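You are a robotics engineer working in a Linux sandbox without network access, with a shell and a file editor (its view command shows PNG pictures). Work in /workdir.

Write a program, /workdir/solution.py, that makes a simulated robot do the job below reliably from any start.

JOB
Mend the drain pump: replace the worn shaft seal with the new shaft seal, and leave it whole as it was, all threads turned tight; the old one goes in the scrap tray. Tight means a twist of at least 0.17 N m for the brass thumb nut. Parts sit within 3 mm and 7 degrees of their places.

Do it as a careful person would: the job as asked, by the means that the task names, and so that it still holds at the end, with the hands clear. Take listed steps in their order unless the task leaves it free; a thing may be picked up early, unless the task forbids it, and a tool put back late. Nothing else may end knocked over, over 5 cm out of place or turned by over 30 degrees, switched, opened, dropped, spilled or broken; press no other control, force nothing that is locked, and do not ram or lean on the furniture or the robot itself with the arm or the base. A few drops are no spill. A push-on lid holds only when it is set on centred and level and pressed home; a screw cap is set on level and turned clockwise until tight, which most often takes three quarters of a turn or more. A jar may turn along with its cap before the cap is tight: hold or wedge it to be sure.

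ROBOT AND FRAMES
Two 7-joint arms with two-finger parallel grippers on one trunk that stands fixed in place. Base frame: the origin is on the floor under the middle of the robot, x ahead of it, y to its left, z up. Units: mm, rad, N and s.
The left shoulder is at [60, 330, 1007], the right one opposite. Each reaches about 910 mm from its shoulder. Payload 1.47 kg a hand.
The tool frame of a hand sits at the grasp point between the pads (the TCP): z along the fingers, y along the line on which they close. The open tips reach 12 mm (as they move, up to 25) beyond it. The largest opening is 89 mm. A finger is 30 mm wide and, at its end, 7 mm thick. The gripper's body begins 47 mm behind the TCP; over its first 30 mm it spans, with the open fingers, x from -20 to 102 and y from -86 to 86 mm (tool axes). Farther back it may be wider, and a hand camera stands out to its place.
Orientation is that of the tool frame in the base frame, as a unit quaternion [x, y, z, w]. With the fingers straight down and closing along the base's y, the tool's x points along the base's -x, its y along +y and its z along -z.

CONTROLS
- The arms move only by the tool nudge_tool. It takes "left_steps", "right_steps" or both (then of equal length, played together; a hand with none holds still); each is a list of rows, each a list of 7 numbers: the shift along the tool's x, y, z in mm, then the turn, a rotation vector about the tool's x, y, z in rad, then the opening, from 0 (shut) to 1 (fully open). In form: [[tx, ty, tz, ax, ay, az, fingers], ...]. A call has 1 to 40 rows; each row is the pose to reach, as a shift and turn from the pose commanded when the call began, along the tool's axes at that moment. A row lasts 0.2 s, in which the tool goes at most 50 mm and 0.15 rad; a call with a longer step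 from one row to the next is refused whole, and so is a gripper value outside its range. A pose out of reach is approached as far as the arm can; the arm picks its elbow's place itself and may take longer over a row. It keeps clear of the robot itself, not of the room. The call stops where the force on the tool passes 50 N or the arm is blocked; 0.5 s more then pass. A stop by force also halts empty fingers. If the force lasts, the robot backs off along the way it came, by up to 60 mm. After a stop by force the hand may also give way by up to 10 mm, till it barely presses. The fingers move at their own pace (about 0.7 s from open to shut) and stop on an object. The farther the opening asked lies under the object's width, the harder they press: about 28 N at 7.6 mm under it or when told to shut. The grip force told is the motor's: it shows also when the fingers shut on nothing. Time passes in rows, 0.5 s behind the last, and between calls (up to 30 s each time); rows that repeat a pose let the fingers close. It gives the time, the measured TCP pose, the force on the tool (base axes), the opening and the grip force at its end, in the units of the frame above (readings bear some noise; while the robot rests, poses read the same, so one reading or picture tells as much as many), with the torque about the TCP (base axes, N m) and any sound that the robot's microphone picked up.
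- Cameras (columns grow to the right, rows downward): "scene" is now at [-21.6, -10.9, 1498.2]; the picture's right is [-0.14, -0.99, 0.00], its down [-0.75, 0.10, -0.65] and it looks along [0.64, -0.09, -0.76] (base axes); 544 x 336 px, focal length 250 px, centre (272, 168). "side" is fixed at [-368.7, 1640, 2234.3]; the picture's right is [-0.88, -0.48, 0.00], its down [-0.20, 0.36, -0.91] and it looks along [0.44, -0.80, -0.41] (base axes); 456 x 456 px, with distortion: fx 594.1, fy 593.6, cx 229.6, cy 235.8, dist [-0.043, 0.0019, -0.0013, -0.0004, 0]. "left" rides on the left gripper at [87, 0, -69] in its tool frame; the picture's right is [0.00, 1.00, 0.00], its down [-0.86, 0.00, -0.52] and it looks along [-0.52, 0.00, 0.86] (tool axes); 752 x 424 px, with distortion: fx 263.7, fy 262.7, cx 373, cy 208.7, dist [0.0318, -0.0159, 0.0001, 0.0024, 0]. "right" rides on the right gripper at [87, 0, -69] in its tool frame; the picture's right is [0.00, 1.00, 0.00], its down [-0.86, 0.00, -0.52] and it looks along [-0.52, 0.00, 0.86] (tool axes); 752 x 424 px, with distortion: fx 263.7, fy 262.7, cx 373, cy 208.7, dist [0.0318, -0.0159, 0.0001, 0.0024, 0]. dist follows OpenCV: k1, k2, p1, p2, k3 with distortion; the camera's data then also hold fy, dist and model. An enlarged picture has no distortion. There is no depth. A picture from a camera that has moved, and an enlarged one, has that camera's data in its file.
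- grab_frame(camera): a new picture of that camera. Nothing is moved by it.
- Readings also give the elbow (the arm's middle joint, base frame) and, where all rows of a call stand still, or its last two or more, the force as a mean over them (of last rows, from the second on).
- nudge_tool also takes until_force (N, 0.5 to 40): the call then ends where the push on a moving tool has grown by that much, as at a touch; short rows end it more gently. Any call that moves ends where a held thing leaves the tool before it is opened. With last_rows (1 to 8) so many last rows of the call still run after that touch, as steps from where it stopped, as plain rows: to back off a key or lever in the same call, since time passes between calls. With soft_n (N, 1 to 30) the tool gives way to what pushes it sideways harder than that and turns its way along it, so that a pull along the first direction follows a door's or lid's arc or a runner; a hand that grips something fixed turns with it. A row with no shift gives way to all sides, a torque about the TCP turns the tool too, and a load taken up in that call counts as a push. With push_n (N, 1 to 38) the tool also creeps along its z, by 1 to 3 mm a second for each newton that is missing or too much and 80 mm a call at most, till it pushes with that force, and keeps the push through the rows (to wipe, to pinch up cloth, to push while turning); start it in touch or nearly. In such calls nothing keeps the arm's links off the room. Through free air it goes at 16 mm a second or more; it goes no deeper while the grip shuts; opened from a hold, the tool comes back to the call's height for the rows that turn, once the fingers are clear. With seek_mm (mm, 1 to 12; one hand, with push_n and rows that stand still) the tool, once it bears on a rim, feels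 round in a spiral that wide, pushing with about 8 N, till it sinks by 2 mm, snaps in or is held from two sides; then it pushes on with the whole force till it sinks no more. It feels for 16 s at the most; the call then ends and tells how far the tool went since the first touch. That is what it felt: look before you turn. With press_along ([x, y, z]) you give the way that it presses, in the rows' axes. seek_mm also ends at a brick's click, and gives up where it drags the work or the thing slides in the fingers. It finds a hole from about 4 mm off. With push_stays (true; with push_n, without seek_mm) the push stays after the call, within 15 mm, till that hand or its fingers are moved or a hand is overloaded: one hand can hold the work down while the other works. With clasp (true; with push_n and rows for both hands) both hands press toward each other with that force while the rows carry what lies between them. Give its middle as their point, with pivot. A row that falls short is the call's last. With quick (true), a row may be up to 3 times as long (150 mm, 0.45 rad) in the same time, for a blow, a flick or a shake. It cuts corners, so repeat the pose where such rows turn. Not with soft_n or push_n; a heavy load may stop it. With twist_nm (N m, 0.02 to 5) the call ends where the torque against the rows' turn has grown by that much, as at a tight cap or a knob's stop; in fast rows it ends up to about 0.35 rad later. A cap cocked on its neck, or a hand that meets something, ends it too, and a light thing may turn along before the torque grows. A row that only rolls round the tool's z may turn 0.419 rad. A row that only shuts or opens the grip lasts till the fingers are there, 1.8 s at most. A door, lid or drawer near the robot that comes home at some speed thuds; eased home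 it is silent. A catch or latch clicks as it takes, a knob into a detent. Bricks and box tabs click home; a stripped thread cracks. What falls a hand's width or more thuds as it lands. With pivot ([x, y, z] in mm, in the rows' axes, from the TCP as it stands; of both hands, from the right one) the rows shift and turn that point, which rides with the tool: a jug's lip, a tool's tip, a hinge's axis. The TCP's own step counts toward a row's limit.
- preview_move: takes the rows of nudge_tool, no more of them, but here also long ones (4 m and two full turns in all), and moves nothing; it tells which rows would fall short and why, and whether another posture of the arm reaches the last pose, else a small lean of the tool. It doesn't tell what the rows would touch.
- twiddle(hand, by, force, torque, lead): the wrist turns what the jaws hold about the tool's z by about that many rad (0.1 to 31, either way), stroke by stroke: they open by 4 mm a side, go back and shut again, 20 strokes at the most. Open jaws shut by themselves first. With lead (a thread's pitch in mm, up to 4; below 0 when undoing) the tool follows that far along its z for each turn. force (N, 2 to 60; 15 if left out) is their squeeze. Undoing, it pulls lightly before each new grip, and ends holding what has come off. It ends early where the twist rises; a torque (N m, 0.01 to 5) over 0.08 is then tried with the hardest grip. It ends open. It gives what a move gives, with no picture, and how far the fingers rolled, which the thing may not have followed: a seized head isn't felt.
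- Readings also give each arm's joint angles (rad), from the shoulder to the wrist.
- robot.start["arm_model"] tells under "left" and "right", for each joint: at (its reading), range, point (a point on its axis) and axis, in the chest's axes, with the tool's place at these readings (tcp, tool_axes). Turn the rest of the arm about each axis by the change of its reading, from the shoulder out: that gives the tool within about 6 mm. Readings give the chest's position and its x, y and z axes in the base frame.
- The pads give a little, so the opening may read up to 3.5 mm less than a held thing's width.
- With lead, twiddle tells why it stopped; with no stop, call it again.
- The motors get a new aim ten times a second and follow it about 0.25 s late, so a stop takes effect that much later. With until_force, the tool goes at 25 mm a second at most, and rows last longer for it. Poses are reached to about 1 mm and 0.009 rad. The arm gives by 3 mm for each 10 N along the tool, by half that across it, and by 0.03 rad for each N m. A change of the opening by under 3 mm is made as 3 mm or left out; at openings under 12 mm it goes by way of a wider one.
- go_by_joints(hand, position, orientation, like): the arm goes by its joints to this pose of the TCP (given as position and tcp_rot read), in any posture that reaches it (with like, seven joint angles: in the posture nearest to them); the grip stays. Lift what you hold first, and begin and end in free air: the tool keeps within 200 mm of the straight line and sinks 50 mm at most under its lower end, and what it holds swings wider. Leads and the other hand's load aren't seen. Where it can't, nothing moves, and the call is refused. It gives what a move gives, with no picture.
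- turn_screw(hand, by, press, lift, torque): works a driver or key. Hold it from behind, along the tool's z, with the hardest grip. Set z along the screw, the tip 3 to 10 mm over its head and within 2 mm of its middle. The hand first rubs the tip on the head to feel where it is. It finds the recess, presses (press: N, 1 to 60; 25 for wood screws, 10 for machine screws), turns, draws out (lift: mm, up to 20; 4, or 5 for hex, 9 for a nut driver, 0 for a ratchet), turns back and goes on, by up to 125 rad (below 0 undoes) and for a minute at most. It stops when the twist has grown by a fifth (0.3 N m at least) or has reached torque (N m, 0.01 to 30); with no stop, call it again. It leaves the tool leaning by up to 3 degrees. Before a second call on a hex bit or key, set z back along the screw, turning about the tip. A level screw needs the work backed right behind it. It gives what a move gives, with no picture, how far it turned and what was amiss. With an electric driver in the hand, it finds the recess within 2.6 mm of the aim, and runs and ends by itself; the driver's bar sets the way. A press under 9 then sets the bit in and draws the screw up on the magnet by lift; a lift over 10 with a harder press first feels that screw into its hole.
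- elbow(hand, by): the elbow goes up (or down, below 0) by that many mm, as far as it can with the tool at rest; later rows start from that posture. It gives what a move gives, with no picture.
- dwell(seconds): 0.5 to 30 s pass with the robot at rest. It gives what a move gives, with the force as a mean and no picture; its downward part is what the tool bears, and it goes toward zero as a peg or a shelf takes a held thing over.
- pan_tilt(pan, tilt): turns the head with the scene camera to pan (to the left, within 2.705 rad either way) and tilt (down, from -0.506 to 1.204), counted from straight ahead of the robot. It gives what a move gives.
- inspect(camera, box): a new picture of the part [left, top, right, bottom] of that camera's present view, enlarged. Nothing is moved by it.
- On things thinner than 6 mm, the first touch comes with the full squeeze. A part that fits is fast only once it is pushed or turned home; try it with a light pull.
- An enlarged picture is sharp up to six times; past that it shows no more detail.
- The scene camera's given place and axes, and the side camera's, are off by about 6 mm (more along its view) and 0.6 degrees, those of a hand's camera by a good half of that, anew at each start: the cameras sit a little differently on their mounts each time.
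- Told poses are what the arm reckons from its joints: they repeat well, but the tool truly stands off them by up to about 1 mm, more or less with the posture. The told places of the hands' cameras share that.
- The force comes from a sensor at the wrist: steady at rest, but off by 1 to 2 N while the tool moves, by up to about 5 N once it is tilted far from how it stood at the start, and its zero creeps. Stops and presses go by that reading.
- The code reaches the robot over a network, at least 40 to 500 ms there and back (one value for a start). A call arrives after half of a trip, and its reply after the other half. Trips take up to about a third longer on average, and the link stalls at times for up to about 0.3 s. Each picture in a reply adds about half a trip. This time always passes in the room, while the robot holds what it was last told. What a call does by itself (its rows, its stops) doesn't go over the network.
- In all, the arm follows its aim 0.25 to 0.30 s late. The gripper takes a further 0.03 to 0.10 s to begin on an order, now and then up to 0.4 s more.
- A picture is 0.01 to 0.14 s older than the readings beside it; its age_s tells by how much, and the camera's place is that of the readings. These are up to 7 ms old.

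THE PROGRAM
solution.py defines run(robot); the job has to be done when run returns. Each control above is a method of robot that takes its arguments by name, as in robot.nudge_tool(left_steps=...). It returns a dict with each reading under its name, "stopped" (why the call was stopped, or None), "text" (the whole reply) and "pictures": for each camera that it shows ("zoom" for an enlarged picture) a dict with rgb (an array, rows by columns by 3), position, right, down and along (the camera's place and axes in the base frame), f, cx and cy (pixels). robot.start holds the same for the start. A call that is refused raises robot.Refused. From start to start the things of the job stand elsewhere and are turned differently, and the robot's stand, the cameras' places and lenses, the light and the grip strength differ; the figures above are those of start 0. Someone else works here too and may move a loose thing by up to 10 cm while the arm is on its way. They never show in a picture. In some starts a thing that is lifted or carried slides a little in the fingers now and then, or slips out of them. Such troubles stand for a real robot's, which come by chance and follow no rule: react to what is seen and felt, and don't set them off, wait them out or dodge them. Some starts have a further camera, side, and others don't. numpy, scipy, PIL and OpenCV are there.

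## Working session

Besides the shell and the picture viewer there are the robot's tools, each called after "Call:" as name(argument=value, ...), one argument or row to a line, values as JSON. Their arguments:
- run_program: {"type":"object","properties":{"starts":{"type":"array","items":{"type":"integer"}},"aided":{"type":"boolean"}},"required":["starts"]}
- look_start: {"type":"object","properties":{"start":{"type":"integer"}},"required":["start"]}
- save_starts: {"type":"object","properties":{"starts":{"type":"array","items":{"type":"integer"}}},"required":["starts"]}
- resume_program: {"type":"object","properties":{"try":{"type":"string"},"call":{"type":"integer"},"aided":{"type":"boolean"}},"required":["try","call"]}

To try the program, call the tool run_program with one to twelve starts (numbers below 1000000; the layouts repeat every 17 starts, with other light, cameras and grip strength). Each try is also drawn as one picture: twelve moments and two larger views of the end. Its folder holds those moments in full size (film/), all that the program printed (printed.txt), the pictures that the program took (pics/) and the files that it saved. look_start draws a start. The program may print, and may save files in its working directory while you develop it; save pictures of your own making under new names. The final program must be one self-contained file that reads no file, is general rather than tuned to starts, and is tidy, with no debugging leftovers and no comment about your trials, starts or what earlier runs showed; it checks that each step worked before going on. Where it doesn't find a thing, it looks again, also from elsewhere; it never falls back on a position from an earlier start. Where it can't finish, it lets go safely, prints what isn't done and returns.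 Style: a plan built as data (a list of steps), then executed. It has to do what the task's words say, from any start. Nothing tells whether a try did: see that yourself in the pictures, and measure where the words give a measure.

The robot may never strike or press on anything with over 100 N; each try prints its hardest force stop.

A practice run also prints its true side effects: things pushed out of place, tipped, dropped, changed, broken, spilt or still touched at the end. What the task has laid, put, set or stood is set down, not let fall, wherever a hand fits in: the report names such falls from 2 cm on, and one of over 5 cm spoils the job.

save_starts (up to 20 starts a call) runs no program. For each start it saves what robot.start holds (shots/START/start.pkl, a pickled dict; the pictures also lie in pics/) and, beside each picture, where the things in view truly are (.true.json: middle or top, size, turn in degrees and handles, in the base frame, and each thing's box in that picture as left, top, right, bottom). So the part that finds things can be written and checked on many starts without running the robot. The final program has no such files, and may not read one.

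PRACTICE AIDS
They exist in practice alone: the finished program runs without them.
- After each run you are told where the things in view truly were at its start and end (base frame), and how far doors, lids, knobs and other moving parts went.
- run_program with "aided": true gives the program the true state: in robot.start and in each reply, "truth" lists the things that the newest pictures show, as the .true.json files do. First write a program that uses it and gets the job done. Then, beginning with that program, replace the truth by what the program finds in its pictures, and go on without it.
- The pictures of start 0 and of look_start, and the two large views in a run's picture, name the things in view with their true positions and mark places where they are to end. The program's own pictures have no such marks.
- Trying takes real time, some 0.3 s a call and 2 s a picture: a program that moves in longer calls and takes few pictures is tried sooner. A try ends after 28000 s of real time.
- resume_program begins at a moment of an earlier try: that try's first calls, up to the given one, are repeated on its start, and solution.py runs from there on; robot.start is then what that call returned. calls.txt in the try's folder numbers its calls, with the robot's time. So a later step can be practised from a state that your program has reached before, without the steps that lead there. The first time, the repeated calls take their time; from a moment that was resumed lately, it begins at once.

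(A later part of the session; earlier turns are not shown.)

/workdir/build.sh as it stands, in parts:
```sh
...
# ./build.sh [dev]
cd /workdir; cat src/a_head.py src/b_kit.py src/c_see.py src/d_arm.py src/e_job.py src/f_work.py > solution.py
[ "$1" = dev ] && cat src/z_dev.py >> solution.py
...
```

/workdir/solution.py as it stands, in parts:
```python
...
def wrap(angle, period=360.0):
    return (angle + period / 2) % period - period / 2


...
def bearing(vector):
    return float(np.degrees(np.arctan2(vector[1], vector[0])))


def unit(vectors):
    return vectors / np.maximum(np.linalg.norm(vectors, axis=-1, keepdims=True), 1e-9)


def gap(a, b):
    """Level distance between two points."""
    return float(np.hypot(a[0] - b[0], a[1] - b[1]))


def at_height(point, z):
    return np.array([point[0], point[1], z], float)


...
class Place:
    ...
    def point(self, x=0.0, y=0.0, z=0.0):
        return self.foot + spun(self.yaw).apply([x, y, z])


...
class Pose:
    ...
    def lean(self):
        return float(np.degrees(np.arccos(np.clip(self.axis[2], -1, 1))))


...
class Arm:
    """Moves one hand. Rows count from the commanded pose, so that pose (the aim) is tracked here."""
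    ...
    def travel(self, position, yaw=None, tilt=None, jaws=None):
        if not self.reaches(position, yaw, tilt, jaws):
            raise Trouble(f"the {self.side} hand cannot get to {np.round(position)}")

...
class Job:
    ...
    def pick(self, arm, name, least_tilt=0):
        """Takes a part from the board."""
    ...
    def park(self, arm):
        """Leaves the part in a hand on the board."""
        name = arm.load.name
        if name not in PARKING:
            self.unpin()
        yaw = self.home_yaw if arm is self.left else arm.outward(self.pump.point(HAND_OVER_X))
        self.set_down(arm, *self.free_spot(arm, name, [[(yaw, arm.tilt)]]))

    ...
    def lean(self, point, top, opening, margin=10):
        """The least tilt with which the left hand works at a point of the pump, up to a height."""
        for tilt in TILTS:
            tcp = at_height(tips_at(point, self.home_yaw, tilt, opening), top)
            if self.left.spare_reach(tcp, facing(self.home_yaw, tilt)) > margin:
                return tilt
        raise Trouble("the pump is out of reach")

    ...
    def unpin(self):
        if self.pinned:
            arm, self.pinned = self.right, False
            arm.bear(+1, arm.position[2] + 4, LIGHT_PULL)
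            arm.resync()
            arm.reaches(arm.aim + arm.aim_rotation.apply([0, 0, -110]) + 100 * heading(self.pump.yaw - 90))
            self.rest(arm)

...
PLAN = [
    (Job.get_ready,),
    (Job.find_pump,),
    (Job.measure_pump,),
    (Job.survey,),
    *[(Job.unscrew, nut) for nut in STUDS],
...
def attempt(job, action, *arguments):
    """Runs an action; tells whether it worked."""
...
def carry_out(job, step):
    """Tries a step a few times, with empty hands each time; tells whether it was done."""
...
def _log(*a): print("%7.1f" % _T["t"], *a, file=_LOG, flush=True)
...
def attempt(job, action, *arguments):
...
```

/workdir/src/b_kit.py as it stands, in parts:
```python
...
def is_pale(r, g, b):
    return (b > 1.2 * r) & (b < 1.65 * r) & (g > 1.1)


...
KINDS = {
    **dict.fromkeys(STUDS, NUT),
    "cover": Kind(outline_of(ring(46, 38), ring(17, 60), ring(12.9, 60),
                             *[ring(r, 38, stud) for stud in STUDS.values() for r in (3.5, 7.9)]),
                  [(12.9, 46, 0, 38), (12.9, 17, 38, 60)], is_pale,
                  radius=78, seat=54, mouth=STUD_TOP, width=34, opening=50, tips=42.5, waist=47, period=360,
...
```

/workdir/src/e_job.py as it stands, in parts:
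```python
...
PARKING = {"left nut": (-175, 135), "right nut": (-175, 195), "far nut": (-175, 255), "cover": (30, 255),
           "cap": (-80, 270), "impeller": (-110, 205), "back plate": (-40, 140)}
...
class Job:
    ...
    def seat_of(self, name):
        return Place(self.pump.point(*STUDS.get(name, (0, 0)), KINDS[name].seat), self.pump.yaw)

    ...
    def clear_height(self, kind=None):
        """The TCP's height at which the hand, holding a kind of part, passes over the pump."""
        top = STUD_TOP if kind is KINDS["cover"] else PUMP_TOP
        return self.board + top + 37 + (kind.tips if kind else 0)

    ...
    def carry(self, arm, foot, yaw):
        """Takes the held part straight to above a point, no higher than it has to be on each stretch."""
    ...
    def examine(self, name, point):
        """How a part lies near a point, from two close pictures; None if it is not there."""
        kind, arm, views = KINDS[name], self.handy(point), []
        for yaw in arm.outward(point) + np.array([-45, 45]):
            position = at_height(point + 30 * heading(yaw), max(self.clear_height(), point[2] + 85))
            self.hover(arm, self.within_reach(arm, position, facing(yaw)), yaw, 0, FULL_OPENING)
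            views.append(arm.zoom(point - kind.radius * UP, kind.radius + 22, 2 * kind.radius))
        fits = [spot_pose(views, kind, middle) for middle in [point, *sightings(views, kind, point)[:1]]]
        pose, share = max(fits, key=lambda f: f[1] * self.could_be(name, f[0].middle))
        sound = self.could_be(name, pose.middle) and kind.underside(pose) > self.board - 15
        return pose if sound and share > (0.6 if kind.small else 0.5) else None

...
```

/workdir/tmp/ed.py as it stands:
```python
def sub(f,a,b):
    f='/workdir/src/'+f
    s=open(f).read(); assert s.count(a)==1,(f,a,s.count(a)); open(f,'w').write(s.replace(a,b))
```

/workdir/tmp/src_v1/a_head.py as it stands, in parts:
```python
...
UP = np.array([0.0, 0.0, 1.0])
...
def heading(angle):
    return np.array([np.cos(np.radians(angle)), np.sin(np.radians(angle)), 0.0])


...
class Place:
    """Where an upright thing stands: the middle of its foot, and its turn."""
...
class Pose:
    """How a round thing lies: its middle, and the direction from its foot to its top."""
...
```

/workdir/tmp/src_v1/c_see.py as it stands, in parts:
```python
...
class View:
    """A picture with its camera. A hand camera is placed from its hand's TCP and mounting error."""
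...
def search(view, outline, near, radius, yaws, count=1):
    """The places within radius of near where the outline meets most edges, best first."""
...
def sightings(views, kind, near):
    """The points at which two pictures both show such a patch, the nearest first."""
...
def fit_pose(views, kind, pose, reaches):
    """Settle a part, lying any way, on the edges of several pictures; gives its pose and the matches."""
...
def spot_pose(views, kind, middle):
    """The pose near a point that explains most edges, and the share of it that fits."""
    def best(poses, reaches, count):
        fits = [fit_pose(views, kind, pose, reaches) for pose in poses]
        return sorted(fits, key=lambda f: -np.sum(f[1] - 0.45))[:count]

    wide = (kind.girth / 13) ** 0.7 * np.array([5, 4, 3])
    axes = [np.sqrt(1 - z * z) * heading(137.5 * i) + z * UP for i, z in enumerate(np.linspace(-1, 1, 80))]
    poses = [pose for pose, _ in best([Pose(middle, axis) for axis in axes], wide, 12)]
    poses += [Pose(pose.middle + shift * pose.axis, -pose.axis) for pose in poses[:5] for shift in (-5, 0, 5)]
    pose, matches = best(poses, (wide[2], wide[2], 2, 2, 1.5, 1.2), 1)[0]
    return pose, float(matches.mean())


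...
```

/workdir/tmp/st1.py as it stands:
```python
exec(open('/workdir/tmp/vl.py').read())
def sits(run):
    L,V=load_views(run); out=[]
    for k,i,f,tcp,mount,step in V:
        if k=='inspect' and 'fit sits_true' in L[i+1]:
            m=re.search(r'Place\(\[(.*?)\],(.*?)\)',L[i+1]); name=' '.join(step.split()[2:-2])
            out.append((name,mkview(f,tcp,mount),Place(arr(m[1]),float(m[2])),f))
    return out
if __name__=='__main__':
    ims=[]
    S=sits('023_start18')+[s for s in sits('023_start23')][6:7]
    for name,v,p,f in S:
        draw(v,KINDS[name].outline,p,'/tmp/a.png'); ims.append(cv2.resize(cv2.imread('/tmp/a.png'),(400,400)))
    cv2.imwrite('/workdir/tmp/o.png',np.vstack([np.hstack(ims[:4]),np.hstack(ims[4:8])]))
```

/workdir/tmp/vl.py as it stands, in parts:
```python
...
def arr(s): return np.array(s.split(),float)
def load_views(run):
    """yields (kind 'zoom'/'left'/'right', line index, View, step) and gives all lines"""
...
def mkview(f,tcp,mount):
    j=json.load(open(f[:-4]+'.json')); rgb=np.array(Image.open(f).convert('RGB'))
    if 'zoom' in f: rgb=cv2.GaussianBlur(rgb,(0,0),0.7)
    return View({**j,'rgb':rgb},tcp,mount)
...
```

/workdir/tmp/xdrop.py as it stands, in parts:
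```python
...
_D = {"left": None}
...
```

```bash
cd /workdir; for f in runs/029_start*/log.txt; do echo $f; grep -E "LETGO|TRUESEEK|TROUBLE" $f | grep -v "dropped" | cut -c1-190 | sed 's/  */ /g'; done
```

```text
runs/029_start10/log.txt
 482.6 LETGO cover foot rel [ 13.74 108.78 113.3 ] moving [ 30.2 254.98 0. ]
 506.7 TRUESEEK 1 cover rel [-148.07 69.37 32.1 ] tilt 143 sighted None fit [2.84 2.14 3.93] lean 140 to 47 share 0.35
 506.7 TROUBLE Trouble('the cover lies where the fingers cannot get at it') at [('find', 1098), ('stand_up', 1230), ('best_hold', 1224)]
 530.2 TRUESEEK 2 cover rel [-148.07 69.37 32.1 ] tilt 143 sighted None fit [3.06 2.14 2.7 ] lean 142 to 48 share 0.35
 530.2 TROUBLE Trouble('the cover lies where the fingers cannot get at it') at [('find', 1098), ('stand_up', 1230), ('best_hold', 1224)]
 636.9 LETGO cap foot rel [-30.18 100.53 113.4 ] moving [-80.31 269.91 0. ]
 651.9 TRUESEEK 3 cap rel [-26.89 193.21 9.1 ] tilt 90 sighted [-0.76 0.07 2.77] fit [-0.49 0.54 0.24] lean 90 to -90 share 0.81
 696.0 TRUESEEK 4 cap rel [-84.89 273.21 6.1 ] tilt 0 sighted [-2.16 1.32 -8.89] fit [0.02 0. 0.64] lean 3 to -55 share 0.86
runs/029_start11/log.txt
 455.6 LETGO cover foot rel [ 5.02 36.2 113.5 ] moving [ 30.66 254.92 0. ]
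 467.1 TRUESEEK 1 cover rel [-32.87 62.08 74. ] tilt 59 sighted None fit [ 2.52 3.62 -2.44] lean 59 to 115 share 0.65
 535.8 TRUESEEK 2 cover rel [ 33.13 231.08 30. ] tilt 0 sighted [ 2.01 0.68 23.27] fit [-3.18 4.85 -0.94] lean 0 to -106 share 0.64
 563.2 LETGO cover foot rel [ 4.23 36.1 113.7 ] moving [ 30.66 254.92 -0. ]
 574.7 TRUESEEK 3 cover rel [-4.87 0.08 84. ] tilt 0 sighted [-0.35 -2.78 12.53] fit [ 5.01 0.02 -0.09] lean 0 to -113 share 0.70
 647.6 TRUESEEK 4 cover rel [ 26.13 235.08 30. ] tilt 0 sighted [ 4.83 -0.48 18.4 ] fit [ 4.48 -0.55 -0.48] lean 0 to -80 share 0.68
 670.3 LETGO cover foot rel [ 9.31 71.98 114.5 ] moving [ 30.66 254.92 -0. ]
 682.2 TRUESEEK 5 cover rel [-30.87 64.08 74. ] tilt 59 sighted None fit [ 2.62 2.72 -2.71] lean 59 to 113 share 0.65
 757.0 TRUESEEK 6 cover rel [ 32.13 231.08 30. ] tilt 0 sighted [ 2.78 -0.25 22.08] fit [-2.09 3.89 -0.2 ] lean 0 to -89 share 0.63
runs/029_start14/log.txt
 496.9 LETGO cover foot rel [ 9.29 72.27 114.1 ] moving [ 31.78 254.78 -0. ]
 519.8 TRUESEEK 1 cover rel [-32.01 66.01 73. ] tilt 59 sighted None fit [ 3.95 1.35 -1.55] lean 59 to 112 share 0.54
 608.9 TRUESEEK 2 cover rel [ 31.99 231.01 30. ] tilt 0 sighted [ 4.94 -1.6 13.34] fit [-0.3 4.11 -0.61] lean 0 to 4 share 0.54
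 639.8 LETGO cover foot rel [ 9.31 72.53 114.2 ] moving [ 31.78 254.78 -0. ]
 654.3 TRUESEEK 3 cover rel [-31.01 66.01 74. ] tilt 59 sighted None fit [ 3.17 1.46 -2.91] lean 59 to 112 share 0.59
 734.8 TRUESEEK 4 cover rel [ 32.99 231.01 30. ] tilt 0 sighted [ 4.21 -0.39 16.97] fit [-1.15 3.72 -0.18] lean 0 to -179 share 0.63
 778.0 LETGO cover foot rel [ 4.61 35.73 114.3 ] moving [ 31.78 254.78 0. ]
 792.6 TRUESEEK 5 cover rel [-5.01 2.01 84. ] tilt 0 sighted [ 2.03 -2.5 20.11] fit [ 4.72 -1.57 -0.17] lean 0 to 116 share 0.67
 869.9 TRUESEEK 6 cover rel [ 25.99 235.01 30. ] tilt 0 sighted [ 2.96 -1.26 19.59] fit [ 5.88 -1.12 -0.67] lean 0 to -177 share 0.64
runs/029_start16/log.txt
 440.2 LETGO cover foot rel [ 8.02 72.47 113.3 ] moving [ 29.28 255.08 -0. ]
 451.9 TRUESEEK 1 cover rel [ 2.41 32.82 101.9 ] tilt 31 sighted [-4.87 -7.99 10.02] fit [ 2.99 -0.09 -3.39] lean 31 to 52 share 0.65
 516.2 TRUESEEK 2 cover rel [ 30.41 239.82 30.9 ] tilt 0 sighted [-2.58 -2.44 27.53] fit [-0.64 -4.4 -1.54] lean 0 to -15 share 0.68
 540.5 LETGO cover foot rel [ 5.38 36.56 114. ] moving [ 29.28 255.08 0. ]
 551.7 TRUESEEK 3 cover rel [-3.59 -0.18 84.9 ] tilt 0 sighted [-0.84 -2.07 9.28] fit [ 3.49 0.26 -0.78] lean 0 to 18 share 0.66
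 615.2 TRUESEEK 4 cover rel [ 25.41 234.82 30.9 ] tilt 0 sighted [-0.24 -0.91 23.73] fit [ 3.77 -0.39 -1.48] lean 0 to 13 share 0.68
 646.5 TRUESEEK 5 cover rel [ 43.41 157.82 30.9 ] tilt 0 sighted [-1.5 -2.49 5.02] fit [ 3.19 0.09 -1.45] lean 0 to -17 share 0.68
 672.9 TRUESEEK 6 cover rel [ 40.41 146.82 30.9 ] tilt 0 sighted [-0.04 -0.02 28.03] fit [ 3.16 0.43 -1.59] lean 0 to -11 share 0.67
 689.0 LETGO cover foot rel [ 4.09 35.56 113.9 ] moving [ 29.28 255.08 0. ]
 704.2 TRUESEEK 7 cover rel [160.41 169.82 22.9 ] tilt 143 sighted [-20.88 -16.61 30.78] fit [-3.24 0.94 1.59] lean 138 to -176 share 0.28
 704.2 TROUBLE Trouble('the cover lies where the fingers cannot get at it') at [('find', 1098), ('stand_up', 1230), ('best_hold', 1224)]
 717.3 TRUESEEK 8 cover rel [160.41 169.82 22.9 ] tilt 143 sighted None fit [-3.66 1.26 4.22] lean 138 to -173 share 0.38
 717.3 TROUBLE Trouble('the cover lies where the fingers cannot get at it') at [('find', 1098), ('stand_up', 1230), ('best_hold', 1224)]
 801.4 LETGO cap foot rel [-10.56 33.51 113.5 ] moving [-81.18 269.65 -0. ]
 813.8 TRUESEEK 9 cap rel [ 0.92 -0.19 96.9 ] tilt 0 sighted [-0.85 0.48 0.43] fit [-0.74 0.71 -2.06] lean 5 to 1 share 0.82
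 856.0 TRUESEEK 10 cap rel [-79.08 268.81 6.9 ] tilt 0 sighted [-1.73 1.52 -6.87] fit [-0.68 0.71 -0.94] lean 4 to -86 share 0.86
runs/029_start3/log.txt
 435.6 LETGO cover foot rel [ 4.16 36.08 112.9 ] moving [ 30.52 254.94 -0. ]
 456.7 TRUESEEK 1 cover rel [-5.22 1.4 83.5 ] tilt 0 sighted [-0.67 -5.53 1.13] fit [ 4.86 -0.27 -0.06] lean 0 to 71 share 0.70
 521.7 TRUESEEK 2 cover rel [ 25.78 235.4 29.5 ] tilt 0 sighted [ 1.48 -1.77 21.09] fit [ 4.64 -1.2 0.17] lean 0 to -168 share 0.59
 544.3 LETGO cover foot rel [ 8.89 72.77 113.7 ] moving [ 30.52 254.94 -0. ]
 557.1 TRUESEEK 3 cover rel [ 2.78 42.4 101.5 ] tilt 41 sighted [ -3.61 -11.65 9.7 ] fit [ 4.51 -1.16 -1.14] lean 41 to 62 share 0.54
 627.2 TRUESEEK 4 cover rel [ 31.78 231.4 29.5 ] tilt 0 sighted [ 3.46 -1.7 14.88] fit [-1.42 3.64 -0.33] lean 0 to 106 share 0.58
 653.4 LETGO cover foot rel [ 9.22 72.13 113.9 ] moving [ 30.52 254.94 -0. ]
 664.5 TRUESEEK 5 cover rel [ 0.78 33.4 99.5 ] tilt 31 sighted [-4.65 -6.11 10.09] fit [ 4.1 -0.36 -0.54] lean 31 to 53 share 0.61
 724.6 TRUESEEK 6 cover rel [ 29.78 239.4 29.5 ] tilt 0 sighted [-1.18 -4.12 28.04] fit [ 1.42 -5.16 -0.19] lean 0 to 138 share 0.62
runs/029_start4/log.txt
 467.6 LETGO cover foot rel [ 12.73 109.53 113.8 ] moving [ 30.73 254.91 0. ]
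 481.0 TRUESEEK 1 cover rel [ 11.41 219.78 34.5 ] tilt 152 sighted None fit [ -1.09 2.67 -16.33] lean 165 to 166 share 0.28
 481.0 TROUBLE Trouble('the cover lies where the fingers cannot get at it') at [('find', 1098), ('stand_up', 1230), ('best_hold', 1224)]
 504.8 TRUESEEK 2 cover rel [ 11.41 219.78 34.5 ] tilt 152 sighted None fit [ -0.96 3.39 -16.77] lean 165 to 158 share 0.30
 504.8 TROUBLE Trouble('the cover lies where the fingers cannot get at it') at [('find', 1098), ('stand_up', 1230), ('best_hold', 1224)]
 559.5 TROUBLE Trouble('the left hand was stopped on its way: stopped in row 2 (left hand): the force on the tool passed its limit at 63 N (the readings are from after the stop); the comman
 565.7 TROUBLE Trouble('the left hand was stopped on its way: stopped in row 2 (left hand): the force on the tool passed its limit at 56 N (the readings are from after the stop); the comman
 571.8 TROUBLE Trouble('the left hand cannot get to [548. 380. 776.]') at [('make_safe', 1600), ('park', 1203), ('set_down', 1188), ('carry', 923), ('travel', 697)]
 627.4 LETGO cap foot rel [-19.8 67.39 113.5 ] moving [-79.39 270.18 -0. ]
 642.3 TRUESEEK 3 cap rel [-20.92 133.71 6.5 ] tilt 0 sighted [-1.07 1.05 0.93] fit [-0.56 1.61 0.38] lean 2 to 17 share 0.86
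runs/029_start5/log.txt
 450.1 LETGO cover foot rel [ 14.43 108.68 115.2 ] moving [ 31.88 254.77 0. ]
 482.5 TRUESEEK 1 cover rel [ 37.27 238.53 34.4 ] tilt 143 sighted [-14.44 -24.84 35.81] fit [ -1.62 7.04 -12.32] lean 154 to 146 share 0.29
 482.5 TROUBLE Trouble('the cover lies where the fingers cannot get at it') at [('find', 1098), ('stand_up', 1230), ('best_hold', 1224)]
 495.1 TRUESEEK 2 cover rel [ 37.27 238.53 34.4 ] tilt 143 sighted [ 16.56 -18.21 31.32] fit [4.39 2.62 1.2 ] lean 140 to -64 share 0.26
 495.1 TROUBLE Trouble('the cover lies where the fingers cannot get at it') at [('find', 1098), ('stand_up', 1230), ('best_hold', 1224)]
 589.5 LETGO cap foot rel [-19.45 68.03 113.9 ] moving [-78.83 270.34 -0. ]
 660.5 TROUBLE Missing('no truth') at [('find', 1091), ('_true_seek', 1755)]
 721.8 TROUBLE Missing('no truth') at [('find', 1091), ('_true_seek', 1755)]
 823.7 LETGO impeller foot rel [-36.24 68.5 113.3 ] moving [-108.61 205.74 -0. ]
 837.0 TRUESEEK 3 impeller rel [-93.72 14.28 10.4 ] tilt 176 sighted [ 3.82 -11.75 5.62] fit [ 0.22 -0.34 1.31] lean 175 to 5 share 0.75
 896.0 TRUESEEK 4 impeller rel [-122.72 258.28 9.4 ] tilt 180 sighted [ 0.56 -0.37 11.52] fit [ 0.4 -0.25 0.29] lean 179 to 145 share 0.72
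 942.3 TRUESEEK 5 impeller rel [-96.72 168.28 9.4 ] tilt 180 sighted [-0.02 -0.41 10.66] fit [ 0.59 -0.3 1.53] lean 179 to 34 share 0.69
 993.0 TRUESEEK 6 impeller rel [-131.72 256.28 9.4 ] tilt 180 sighted [-7.95 -0.14 10.47] fit [ 0.4 -0.11 1.35] lean 180 to 88 share 0.72
 1034.2 TRUESEEK 7 impeller rel [-96.72 171.28 9.4 ] tilt 180 sighted [-0.08 0.21 10.54] fit [0.14 0.01 0.94] lean 180 to 126 share 0.70
 1075.5 TRUESEEK 8 impeller rel [-92.72 171.28 9.4 ] tilt 180 sighted [-0.81 0.12 12.41] fit [ 0.12 -0.21 1.53] lean 180 to 73 share 0.73
 1137.8 TRUESEEK 9 impeller rel [-111.72 224.28 27.4 ] tilt 92 sighted [-0.01 -1.36 10.48] fit [-0.15 -0.17 -0.17] lean 92 to 112 share 0.72
 1169.7 TROUBLE Trouble('the impeller cannot be stood on the board') at [('find', 1099)]
 1189.0 TRUESEEK 10 impeller rel [-109.72 206.28 9.4 ] tilt 0 sighted [ 0.29 -0.66 -0.66] fit [ 0.24 -0.94 -0.93] lean 1 to -104 share 0.74
 1211.6 LETGO impeller foot rel [-18.81 34.18 113.4 ] moving [-108.61 205.74 0. ]
 1223.5 TRUESEEK 11 impeller rel [ 22.28 100.28 13.4 ] tilt 10 sighted [-0.86 -1.55 1.83] fit [-0.59 0.07 -0.6 ] lean 10 to 90 share 0.76
 1274.1 TRUESEEK 12 impeller rel [-108.72 206.28 9.4 ] tilt 0 sighted [ 0.45 -0.78 -1.32] fit [ 0.54 -0.51 0.86] lean 0 to -52 share 0.75
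 1298.2 LETGO impeller foot rel [-54.41 102.3 114.1 ] moving [-108.61 205.74 -0. ]
 1310.9 TRUESEEK 13 impeller rel [-80.72 160.28 9.4 ] tilt 0 sighted [ 0.72 -0.66 -2.26] fit [ 0.39 -0.4 0.93] lean 0 to -80 share 0.77
runs/029_start8/log.txt
 417.1 LETGO cover foot rel [ 4.36 35.94 114. ] moving [ 30.19 254.98 -0. ]
 436.0 TRUESEEK 1 cover rel [-5.07 0.51 83.8 ] tilt 0 sighted [-0.57 -2.93 16.54] fit [ 5.02 -0.48 0.53] lean 0 to 92 share 0.54
 495.1 TRUESEEK 2 cover rel [ 24.93 235.51 29.8 ] tilt 0 sighted [ 1.58 -1.06 20.86] fit [ 4.57 -1.13 0.25] lean 0 to 176 share 0.54
 514.7 LETGO cover foot rel [ 4.15 35.7 114. ] moving [ 30.19 254.98 -0. ]
 524.9 TRUESEEK 3 cover rel [-4.07 1.51 83.8 ] tilt 0 sighted [-1.89 1.06 31.02] fit [ 4.35 -1.02 0.23] lean 0 to -173 share 0.54
 584.5 TRUESEEK 4 cover rel [ 24.93 234.51 29.8 ] tilt 0 sighted [ 0.91 -0.89 25.31] fit [ 4.74 -0.25 0.29] lean 0 to 17 share 0.53
 604.6 LETGO cover foot rel [ 4.13 36.07 114. ] moving [ 30.19 254.98 0. ]
 621.6 TRUESEEK 5 cover rel [-4.07 0.51 83.8 ] tilt 0 sighted [-1.49 1.41 30.44] fit [ 4.85 -0.33 -0.05] lean 0 to 130 share 0.51
 647.4 TROUBLE Trouble('the cover slipped out of the fingers') at [('find', 1098), ('stand_up', 1245), ('draw_up', 1166), ('pull', 1153), ('bear', 758), ('shift', 674), ('_dropping_send', 1
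 656.4 TRUESEEK 6 cover rel [-4.07 1.51 83.8 ] tilt 0 sighted [ 0.01 -0.38 23.52] fit [ 4.45 -0.17 -0.4 ] lean 0 to 151 share 0.51
 715.5 TRUESEEK 7 cover rel [ 25.93 235.51 29.8 ] tilt 0 sighted [ 0.94 -1.37 22.38] fit [ 4.47 -1.14 0.03] lean 0 to 125 share 0.55
```

```bash
cd /workdir; cat >> tmp/vl.py <<'EOF'

def load_seek(f):
    d=pickle.load(open(f,'rb'))
    for key in ('wide','close'):
        vs=[]
        for pic,tcp,o,ax,wood in d[key]:
            v=View(pic); v.origin,v.axes,v.tcp,v.wood=o,ax,tcp,wood; vs.append(v)
        d[key]=vs
    d['id']=f.split('runs/')[1].replace('_start','.').replace('/seek','.')[:-4]; d['pose']=Pose(*d['pose']); d['pump']=Place(*d['pump']); d['c']=np.array(d['truth']['centre'],float); d['tilt']=d['truth'].get('tilt',0)
    return d
def seeks(name=None,run='0*'):
    out=[]
    for f in sorted(glob.glob(f'/workdir/runs/{run}_start*/seek*.pkl')):
        if name is None or pickle.load(open(f,'rb'))['name']==name: out.append(load_seek(f))
    return out
EOF
cat > tmp/c41.py <<'EOF'
exec(open('/workdir/tmp/vl.py').read())
D=[d for d in seeks('cover') if d['id'].endswith('01')]
rows=[]
for d in D:
    v=d['wide'][0]; im=cv2.GaussianBlur(v.rgb,(0,0),1.5); r,g,b=np.moveaxis(im/v.wood,2,0)
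    m=(b>1.17*r)&(b<1.62*r)&(g>1.06*r)&(g>0.5)
    o=v.rgb.astype(np.uint8)[...,::-1].copy(); o2=o.copy(); o2[m]=(255,0,255)
    rows.append(cv2.resize(np.hstack([o,o2]),None,fx=.5,fy=.5,interpolation=cv2.INTER_AREA))
cv2.imwrite('tmp/v40.png',np.vstack([np.hstack(rows[i:i+2]) for i in range(0,8,2)]))
EOF
python3 tmp/c41.py
```

```text
(no output)
```

View /workdir/tmp/v40.png

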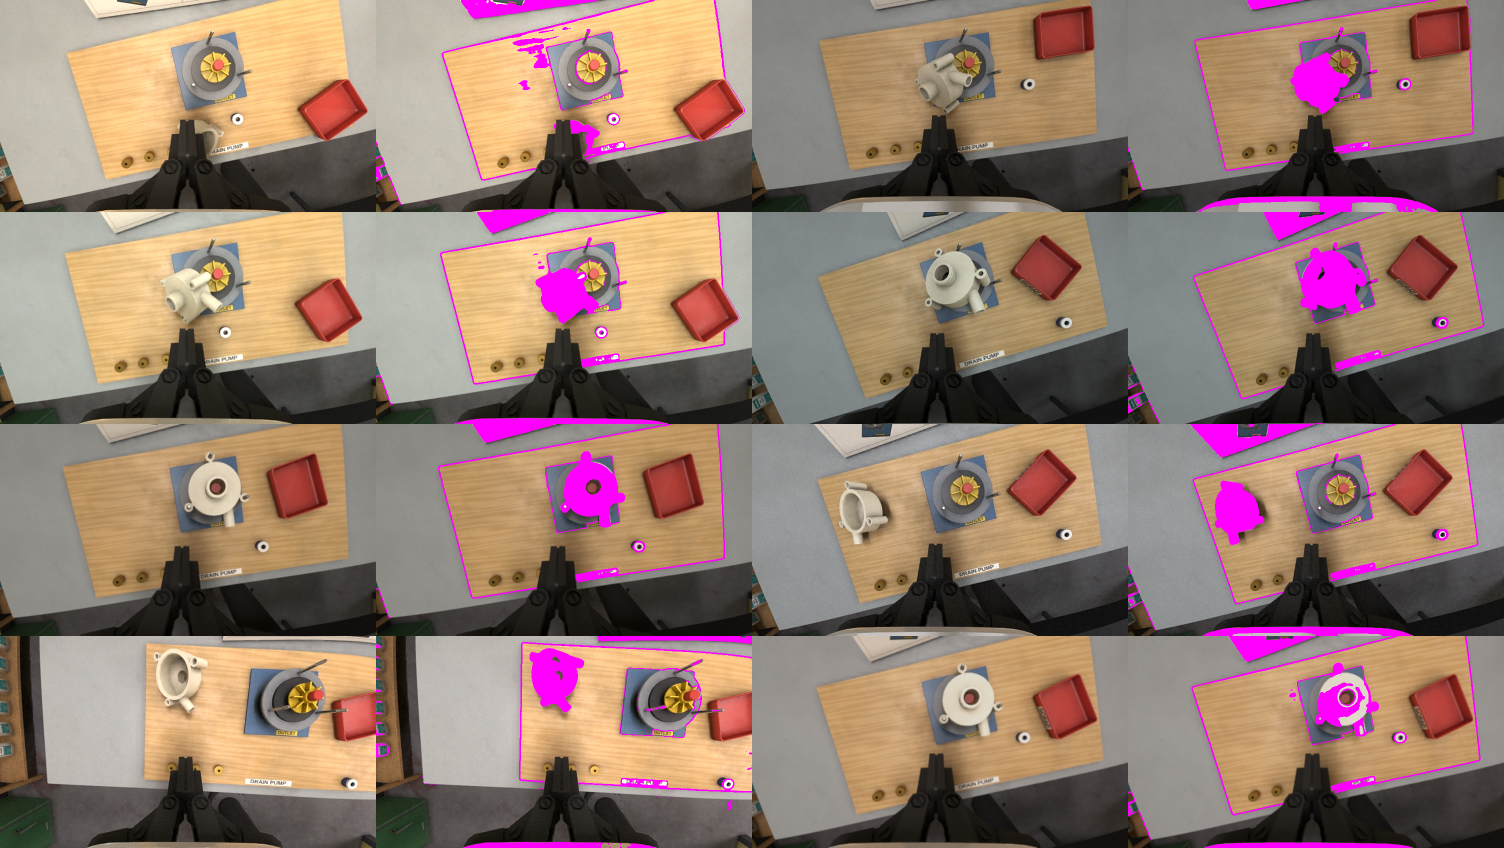

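```bash
cd /workdir; cat > tmp/c42.py <<'EOF'
exec(open('/workdir/tmp/vl.py').read())
D=seeks('cover'); k=KINDS['cover']
for lab,f in {'old':is_pale,'a':lambda r,g,b:(b>1.17*r)&(b<1.62*r)&(g>1.06*r)&(g>0.5),
   'b':lambda r,g,b:(b>1.17*r)&(b<np.where(g>1.2,1.72,1.62)*r)&(g>1.06*r)&(g>0.5),
   'c':lambda r,g,b:(b>1.2*r)&(b<1.67*r)&(g>0.5)}.items():
    k.colour=f; E=[];C=[];N=[]
    for d in D:
        t=d['pose'].middle if d['tilt']<90 else d['c']
        S=sightings(d['wide'],k,t); N.append(len(S)); E.append(np.linalg.norm(S[0]-t) if S else 99)
        S=sightings(d['close'],k,t); C.append(np.linalg.norm(S[0]-t) if S else 99)
    print(lab,np.mean(N)); print(' wide ',np.minimum(E,99).round().astype(int)); print(' close',np.minimum(C,99).round().astype(int))
print(' tilt ',np.array([d['tilt'] for d in D]))
EOF
python3 tmp/c42.py
```

```text
old 3.128205128205128
 wide  [99 84 73 25 14 19 79 23 96 16 81 18 20 20 17 29 11 26  8 30 41 99  8 21 17 17 15 28 50 55 46 40 17 21 31 25 31 24 23]
 close [99 99 99 99 99 97 99 56 40 69 99 79 34 79 99 53 99 89 76 44 99 99 99 91 99 84 99 99 99 99 28 99 99 92 79 99 69 99 84]
a 2.230769230769231
 wide  [99 99 24  9 27  7 22  9 23  7 23 32 15  6 21 16  8  6  7  6 99 99 10  8 14  9 17  8 16 12 25 16  5  9 15  8 17 19  9]
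 close [99 99 22 37 27 22 26 36 28 45 31 41 36 23 45 32 26 23 23 27 99 99 26 23 31 40 48 40 25 22  7 13 28 23 28 26 29 29 23]
b 1.7692307692307692
 wide  [99 99 24  9 12  7 22  9 23  9 23  9 14  6 21 16  8  6  7  6 99 99 15  7 14  9 17  7 16 12 25 16 12  7 13  8 11 16  8]
 close [99 99 22 37 27 22 26 36 28 45 31 41 36 23 45 32 26 23 23 27 99 99 26 23 31 40 48 40 25 22  7 13 28 23 28 26 29 29 23]
c 2.076923076923077
 wide  [99 99 24  9  6  5 23  8 23  9 24  9  7  5 23 13  6  8  7 10 99 99 22  4 14  8 16  7 15 12 26 15  8  5  8  5  8  8  6]
 close [99 99 23 51 28 34 27 44 28 50 31 50 37 28 46 44 25 33 57 59 99 99 27 33 36 48 51 49 28 25  7 19 28 29 29 33 29 30 30]
 tilt  [143 143  59   0   0   0  59   0  59   0  59   0   0   0  31   0   0   0   0   0 143 143   0   0  41   0  31   0 152 152 143 143   0   0   0   0   0   0   0]
```

```bash
cd /workdir; cat > tmp/c43.py <<'EOF'
exec(open('/workdir/tmp/vl.py').read())
name=sys.argv[1]
D=[d for d in seeks(name) if d['tilt']<100]; k=KINDS[name]
D=[d for i,d in enumerate(D) if d['tilt']>3 or i%3==0]
KINDS['cover'].colour=lambda r,g,b:(b>1.2*r)&(b<1.67*r)&(g>0.5)
def sp(views,kind,middle,n,spread,reaches,keep=12):
    def best(poses, reaches, count):
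        fits = [fit_pose(views, kind, pose, reaches) for pose in poses]
        return sorted(fits, key=lambda f: -np.sum(f[1] - 0.45))[:count]
    wide = (kind.girth / 13) ** 0.7 * np.array(reaches)
    axes = [np.sqrt(1 - z * z) * heading(137.5 * i) + z * UP for i, z in enumerate(np.linspace(-1, 1, n))]
    poses = [pose for pose, _ in best([Pose(middle+spread*kind.girth*axes[(37*i)%n], axis) for i,axis in enumerate(axes)], wide, keep)]
    poses += [Pose(pose.middle + shift * pose.axis, -pose.axis) for pose in poses[:5] for shift in (-5, 0, 5)]
    pose, matches = best(poses, (wide[-1], wide[-1], 2, 2, 1.5, 1.2), 1)[0]
    return pose, float(matches.mean())
print([d['tilt'] for d in D])
for args in eval(sys.argv[2]):
    out=[];t0=time.time()
    for d in D:
        t=d['pose'].middle; S=sightings(d['wide'],k,t)
        p,s=sp(d['close'],k,S[0],*args)
        out.append('%.0f>%.0f(%.2f)'%(np.linalg.norm(S[0]-t),np.linalg.norm(p.middle-t),s))
    print(args,'%.1fs'%((time.time()-t0)/len(D)),' '.join(out),flush=True)
EOF
(python3 tmp/c43.py cover "[(80,0,(5,4,3)),(80,0,(9,7,5,4,3))]" & python3 tmp/c43.py cover "[(240,.4,(5,4,3))]"; wait)
```

```text
[59, 0, 59, 59, 59, 0, 31, 0, 0, 41, 0, 31, 0, 0, 0]
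(80, 0, (5, 4, 3)) 2.4s 24>27(0.30) 5>0(0.68) 23>32(0.22) 23>26(0.30) 24>26(0.28) 9>0(0.63) 23>22(0.49) 8>0(0.69) 22>33(0.31) 14>23(0.32) 8>0(0.57) 16>0(0.51) 8>0(0.53) 5>0(0.53) 6>0(0.56)
[59, 0, 59, 59, 59, 0, 31, 0, 0, 41, 0, 31, 0, 0, 0]
(240, 0.4, (5, 4, 3)) 5.4s 24>0(0.59) 5>0(0.68) 23>0(0.64) 23>0(0.54) 24>0(0.57) 9>0(0.63) 23>0(0.62) 8>0(0.68) 22>0(0.71) 14>0(0.51) 8>0(0.58) 16>0(0.59) 8>0(0.50) 5>0(0.52) 6>0(0.55)
(80, 0, (9, 7, 5, 4, 3)) 3.7s 24>0(0.60) 5>0(0.69) 23>40(0.29) 23>22(0.37) 24>38(0.23) 9>0(0.63) 23>0(0.61) 8>0(0.67) 22>0(0.71) 14>0(0.52) 8>0(0.59) 16>0(0.60) 8>0(0.54) 5>0(0.53) 6>0(0.56)
```

```bash
cd /workdir; cat tmp/c1.py | head -30; python3 - <<'EOF'
import pickle,glob
f=sorted(glob.glob('/workdir/runs/019_start*/drop*.pkl'))[0]; d=pickle.load(open(f,'rb'))
print({k:(v if k!='views' else len(v)) for k,v in d.items()})
EOF
ls tmp/*.py | tr '\n' ' '; grep -l "spot_pose" tmp/*.py
```

```text
exec(open('/workdir/tmp/st1.py').read().split("if __name__")[0])
for s in range(17,29):
    run=f'023_start{s}'; L,V=load_views(run)
    z=[mkview(f,t,m) for k,i,f,t,m,st in V if k=='inspect' and st.startswith('measure')][:3]
    l=[l for l in L if '< calibrate' in l][0]; m=re.search(r'Place\(\[(.*?)\],(.*?)\)',l)
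    t=time.time(); mo,pl,sh=calibrate(z,Place(arr(m[1]),float(m[2])))
    print(s,mo,pl.foot,'%.2f %.2f %.1fs'%(pl.yaw,sh,time.time()-t))
    o=[]
    for name,v,p,f in sits(run):
        q,sh=spot_upright(v,KINDS[name],p); o.append('%.2f(%.1f,%.0f)'%(sh,gap(q.foot,p.foot),wrap(q.yaw-p.yaw,KINDS[name].period) if KINDS[name].period else 0))
    print('    ',*o)
{'name': 'left nut', 'truth': {'name': 'brass thumb nut', 'centre': [571.0, 85.0, 748.0], 'size': [25.0, 25.0, 16.0], 'yaw': -124.0, 'tilt': 0, 'foot_top_z': [740.0, 756.0]}, 'pump': (array([664.84419166,  29.60309333, 739.9       ]), np.float64(0.010199613995193701)), 'fitted': {'cap', 'back plate', 'right nut', 'worn seal', 'far nut', 'impeller', 'cover'}, 'loose': {'new seal': (array([709.21604301, -81.48510585, 739.9       ]), np.float64(0.0))}, 'tray': (array([ 518.85853731, -138.52926014,  739.9       ]), 139.39869689941406), 'views': 1}
tmp/c1.py tmp/c40.py tmp/c41.py tmp/c42.py tmp/c43.py tmp/clean_v1.py tmp/col.py tmp/dm.py tmp/ed.py tmp/lg.py tmp/lp.py tmp/lp2.py tmp/lp3.py tmp/lp4.py tmp/mock.py tmp/nuts.py tmp/nuts2.py tmp/p1.py tmp/p30.py tmp/p31.py tmp/p32.py tmp/p33.py tmp/p34.py tmp/p35.py tmp/p36.py tmp/p37.py tmp/p38.py tmp/p39.py tmp/p40.py tmp/p41.py tmp/p42.py tmp/p43.py tmp/p44.py tmp/p45.py tmp/p46.py tmp/p47.py tmp/pose.py tmp/pose2.py tmp/pull.py tmp/sk.py tmp/sk2.py tmp/sk3.py tmp/sk4.py tmp/sm.py tmp/sn.py tmp/sp.py tmp/st1.py tmp/v1.py tmp/v2.py tmp/v3.py tmp/v4.py tmp/v5.py tmp/v6.py tmp/vl.py tmp/xa.py tmp/xb.py tmp/xc.py tmp/xd.py tmp/xd2.py tmp/xdrop.py tmp/xe.py tmp/xr.py tmp/c40.py
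tmp/clean_v1.py
tmp/mock.py
tmp/p34.py
tmp/p36.py
tmp/p37.py
tmp/p39.py
tmp/sk.py
tmp/sk3.py
tmp/sk4.py
tmp/xd2.py
```

```bash
cd /workdir; cat > tmp/ex.py <<'EOF'
exec(open('/workdir/tmp/vl.py').read())
def examines(runs):
    out=[]
    for run in runs:
        try: L,V=load_views(run)
        except Exception as e: continue
        for i,l in enumerate(L):
            m=re.search(r'> examine (.*?) \[(.*?)\]',l)
            if not m: continue
            vs=[x for x in V if x[1]>i][:4]
            if len(vs)<4 or vs[1][0]!='inspect' or vs[3][0]!='inspect': continue
            name,pt=m[1],arr(m[2]); views=[]
            for w,z in (vs[:2],vs[2:]):
                v=mkview(*z[2:5]); v.wood=mkview(*w[2:5]).wood; views.append(v)
            key={'cover':'pump cover','cap':'impeller cap'}.get(name,'nut' if 'nut' in name else name)
            T=[(np.array(eval(c),float),float(t)) for x in L[i:vs[3][1]+2] if 'TRUTH' in x for c,t in re.findall(r'(?:TRUTH |; )'+key+r' (\[.*?\]) y\S+ t([\d.]+)',x)]
            T=min(T,key=lambda t:np.linalg.norm(t[0]-pt)) if T else None
            out.append(dict(run=run,name=name,point=pt,close=views,truth=T if T and np.linalg.norm(T[0]-pt)<40 else None))
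    return out
def sp(views,kind,middle,n,spread,reaches=(5,4,3),keep=12):
    def best(poses, reaches, count):
        fits = [fit_pose(views, kind, pose, reaches) for pose in poses]
        return sorted(fits, key=lambda f: -np.sum(f[1] - 0.45))[:count]
    wide = (kind.girth / 13) ** 0.7 * np.array(reaches)
    axes = [np.sqrt(1 - z * z) * heading(137.5 * i) + z * UP for i, z in enumerate(np.linspace(-1, 1, n))]
    poses = [pose for pose, _ in best([Pose(middle+spread(kind)*axes[(37*i)%n], axis) for i,axis in enumerate(axes)], wide, keep)]
    poses += [Pose(pose.middle + shift * pose.axis, -pose.axis) for pose in poses[:5] for shift in (-5, 0, 5)]
    pose, matches = best(poses, (wide[-1], wide[-1], 2, 2, 1.5, 1.2), 1)[0]
    return pose, float(matches.mean())
if __name__=='__main__':
    runs=[os.path.basename(r) for p in ('021','022','023','027') for r in sorted(glob.glob(f'/workdir/runs/{p}_*'))]
    E=examines(runs)[int(sys.argv[1])::2]
    for e in E:
        k=KINDS[e['name']]; vs=e['close']
        old=max([sp(vs,k,m,80,lambda k:0) for m in [e['point'],*sightings(vs,k,e['point'])[:1]]],key=lambda f:f[1])
        new=sp(vs,k,e['point'],240,lambda k:.4*k.girth)
        f=lambda r:('%.1f %4.0f (%.2f)'%(np.linalg.norm(r[0].middle-e['truth'][0]),r[0].lean-e['truth'][1],r[1]) if e['truth'] else '(%.2f)'%r[1])
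        print(e['run'],e['name'],'t%.0f off %.0f'%(e['truth'][1],np.linalg.norm(e['truth'][0]-e['point'])) if e['truth'] else 'NONE','|',f(old),'|',f(new),flush=True)
EOF
(python3 tmp/ex.py 0 > tmp/ex0.txt & python3 tmp/ex.py 1 > tmp/ex1.txt; wait); cat tmp/ex0.txt tmp/ex1.txt | wc -l; cat tmp/ex0.txt tmp/ex1.txt | awk -F'|' '{split($2,a," "); split($3,b," "); if ($1 ~ /NONE/ || a[1]>2.5 || b[1]>2.5 || a[2]^2>100 || b[2]^2>100) print}'; cat tmp/ex0.txt tmp/ex1.txt | grep -v NONE | sed 's/.*(//; s/)//' | sort -n | head -8 | tr '\n' ' '
```

```text
Still running in the background as job /tmp/bash_jobs.1000/152872b01f44 (pid 11393).
```

```bash
cat /tmp/bash_jobs.1000/152872b01f44/stdout /tmp/bash_jobs.1000/152872b01f44/stderr | cut -c1-120 | awk '!/NONE/ || /\(0\.[4-9]/' | head -70; grep -c NONE /workdir/tmp/ex?.txt
```

```text
152
021_start2 new seal t0 off 10 | 1.5    4 (0.76) | 2.0   12 (0.77)
021_start5 new seal NONE | (0.59) | (0.61)
021_start9 new seal t0 off 6 | 5.4    9 (0.86) | 5.5    5 (0.85)
022_start12 new seal NONE | (0.52) | (0.51)
022_start12 new seal t90 off 3 | 4.0   -1 (0.79) | 4.1   -1 (0.81)
022_start12 new seal t90 off 3 | 3.0   -2 (0.82) | 3.2   -2 (0.83)
022_start12 new seal t90 off 4 | 6.8   -8 (0.73) | 6.9   -8 (0.76)
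022_start12 new seal t90 off 3 | 2.6   -1 (0.79) | 2.7   -1 (0.79)
022_start12 new seal t90 off 6 | 3.4    2 (0.74) | 3.3    2 (0.73)
022_start12 new seal t90 off 5 | 4.4   -5 (0.72) | 5.6   -8 (0.70)
022_start12 new seal NONE | (0.51) | (0.52)
022_start12 new seal NONE | (0.50) | (0.59)
022_start12 new seal NONE | (0.51) | (0.58)
022_start12 new seal NONE | (0.45) | (0.48)
022_start12 new seal NONE | (0.42) | (0.42)
022_start12 new seal NONE | (0.39) | (0.45)
022_start12 new seal NONE | (0.44) | (0.60)
022_start12 new seal NONE | (0.44) | (0.45)
022_start12 new seal NONE | (0.54) | (0.55)
022_start12 new seal NONE | (0.39) | (0.42)
022_start12 new seal NONE | (0.54) | (0.50)
022_start12 new seal NONE | (0.51) | (0.58)
022_start12 new seal NONE | (0.44) | (0.48)
022_start12 new seal NONE | (0.61) | (0.64)
022_start12 new seal NONE | (0.55) | (0.59)
022_start12 new seal NONE | (0.46) | (0.53)
022_start12 new seal NONE | (0.35) | (0.42)
022_start12 new seal NONE | (0.55) | (0.44)
022_start12 new seal NONE | (0.60) | (0.60)
022_start12 new seal NONE | (0.47) | (0.52)
022_start12 new seal NONE | (0.40) | (0.43)
022_start12 new seal NONE | (0.42) | (0.42)
022_start12 new seal NONE | (0.56) | (0.51)
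022_start12 new seal NONE | (0.61) | (0.61)
022_start12 new seal NONE | (0.52) | (0.54)
022_start12 new seal NONE | (0.44) | (0.39)
022_start12 new seal NONE | (0.45) | (0.43)
022_start12 new seal NONE | (0.38) | (0.44)
022_start12 new seal NONE | (0.44) | (0.46)
022_start12 new seal NONE | (0.42) | (0.51)
022_start12 new seal NONE | (0.46) | (0.44)
022_start12 new seal NONE | (0.56) | (0.51)
022_start12 new seal NONE | (0.52) | (0.44)
022_start12 new seal NONE | (0.45) | (0.52)
022_start12 new seal NONE | (0.41) | (0.41)
022_start12 left nut NONE | (0.41) | (0.50)
022_start12 left nut NONE | (0.39) | (0.55)
022_start12 left nut NONE | (0.48) | (0.51)
022_start12 left nut NONE | (0.47) | (0.50)
022_start12 left nut NONE | (0.60) | (0.58)
022_start12 left nut NONE | (0.52) | (0.51)
022_start12 left nut NONE | (0.53) | (0.51)
022_start12 left nut NONE | (0.50) | (0.49)
022_start12 left nut NONE | (0.58) | (0.53)
022_start12 left nut NONE | (0.41) | (0.51)
022_start12 left nut NONE | (0.57) | (0.58)
022_start12 left nut NONE | (0.37) | (0.41)
022_start12 left nut NONE | (0.43) | (0.47)
022_start12 left nut t0 off 4 | 3.2   18 (0.65) | 1.2    3 (0.65)
022_start12 left nut t0 off 7 | 2.5   13 (0.63) | 2.5   12 (0.63)
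022_start3 left nut t0 off 11 | 2.0   15 (0.65) | 1.5   11 (0.67)
022_start3 left nut NONE | (0.40) | (0.57)
022_start3 left nut t0 off 9 | 2.7   16 (0.61) | 1.4    5 (0.66)
022_start3 left nut NONE | (0.59) | (0.46)
022_start3 left nut NONE | (0.43) | (0.44)
022_start3 left nut t0 off 7 | 2.6   17 (0.63) | 1.3    5 (0.66)
022_start3 left nut NONE | (0.47) | (0.40)
022_start3 left nut NONE | (0.57) | (0.48)
022_start3 left nut NONE | (0.44) | (0.44)
/workdir/tmp/ex0.txt:0
/workdir/tmp/ex1.txt:88
```

```bash
cd /workdir/tmp && cat > p48.py <<'EOF'
from ed import sub
sub('b_kit.py',"return (b > 1.2 * r) & (b < 1.65 * r) & (g > 1.1)","return (b > 1.2 * r) & (b < 1.67 * r) & (g > 0.5)")
sub('c_see.py',"""    axes = [np.sqrt(1 - z * z) * heading(137.5 * i) + z * UP for i, z in enumerate(np.linspace(-1, 1, 80))]
    poses = [pose for pose, _ in best([Pose(middle, axis) for axis in axes], wide, 12)]
""","""    count, scatter = (80, 0) if kind.small else (240, 0.4 * kind.girth)
    axes = [np.sqrt(1 - z * z) * heading(137.5 * i) + z * UP for i, z in enumerate(np.linspace(-1, 1, count))]
    poses = [Pose(middle + scatter * axes[37 * i % count], axis) for i, axis in enumerate(axes)]
    poses = [pose for pose, _ in best(poses, wide, 12)]
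""")
sub('c_see.py',"def best(poses, reaches, count):\n        fits = [fit_pose(views, kind, pose, reaches) for pose in poses]\n        return sorted(fits, key=lambda f: -np.sum(f[1] - 0.45))[:count]",
"def best(poses, reaches, kept):\n        fits = [fit_pose(views, kind, pose, reaches) for pose in poses]\n        return sorted(fits, key=lambda f: -np.sum(f[1] - 0.45))[:kept]")
sub('e_job.py',"(0.6 if kind.small else 0.5)","(0.6 if kind.small else 0.45)")
EOF
python3 p48.py
cat > xd3.py <<'EOF'

TN = {"cover": "pump cover", "cap": "impeller cap", "impeller": "impeller", "back plate": "back plate", "worn seal": "worn shaft seal", "new seal": "new shaft seal"}
_call2 = Arm.call
def _tcall(self, control, **k):
    r = _call2(self, control, **k)
    if control == "grab_frame":
        for t in r.get("truth", []):
            if "centre" in t: _D.setdefault("truth", {})[t["name"]] = t
    return r
Arm.call = _tcall
_seek = Job.seek
def _noted_seek(self, name):
    _D["truth"] = {}; pose = None
    try: pose = _seek(self, name); return pose
    finally:
        t = _D["truth"].get(TN.get(name))
        _log("SOUGHT", name, *(("rel", np.array(t["centre"]) - self.pump.foot, "tilt", t.get("tilt")) if t else ("no truth",)),
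             *(("err", pose.middle - t["centre"] if t else "", "lean %.0f to %.0f" % (pose.lean, bearing(pose.axis))) if pose else ("MISSED",)))
Job.seek = _noted_seek
ATTEMPTS = 2
def run(robot):
    job = Job(robot); _D["job"] = job; arm = job.left
    rnd = random.Random(int(sum(robot.start["left_position"]) * 10) + 2)
    for s in PLAN[:7]:
        if not carry_out(job, s): return
    def dropped(job, name):
        kind = KINDS[name]; seat = job.seat_of(name)
        tilt = job.lean(seat.foot, job.clear_height(kind), kind.width)
        job.pick(arm, name, tilt)
        yaw = job.home_yaw + (wrap(job.pump.yaw - arm.load.yaw - job.home_yaw, kind.period) if kind.period else 0)
        job.carry(arm, seat.foot, yaw)
        way = job.pump.point(*PARKING.get(name, (-135, -60))) - seat.foot
        way = unit(at_height(way, 0)) * rnd.uniform(125, 200)
        _D["left"] = rnd.uniform(*SPAN.get(name, (1, 70 + kind.girth)))
        try: arm.travel(arm.aim + way); _D["left"] = None; job.park(arm)
        except Trouble as e: _log("DROPPED", e)
        _D["left"] = None
    def tidy(job, name): job.pick(arm, name); job.park(arm)
    for name, count in COUNTS:
        if not carry_out(job, (Job.take_off, name)): return
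        job.unpin()
        for k in range(count):
            ok = carry_out(job, (dropped, name)) and carry_out(job, (Job.find, name))
            print(name, k, ok, _T["t"])
            if not ok:
                t = _D["truth"].get(TN[name])
                if t and gap(t["centre"], job.pump.foot) < 130 or name == "cover": return
                if t: job.loose[name] = Place(at_height(np.array(t["centre"]), job.board))
                break
        else:
            if count: attempt(job, tidy, name)
SPAN = {"cover": (40, 70)}
COUNTS = (("cover", 1), ("cap", 0), ("impeller", 2), ("back plate", 4), ("worn seal", 1))
EOF
cd /workdir; ./build.sh dev && cat tmp/xdrop.py tmp/xd3.py >> solution.py; python3 -m py_compile solution.py
```

```text
1715 solution.py
```

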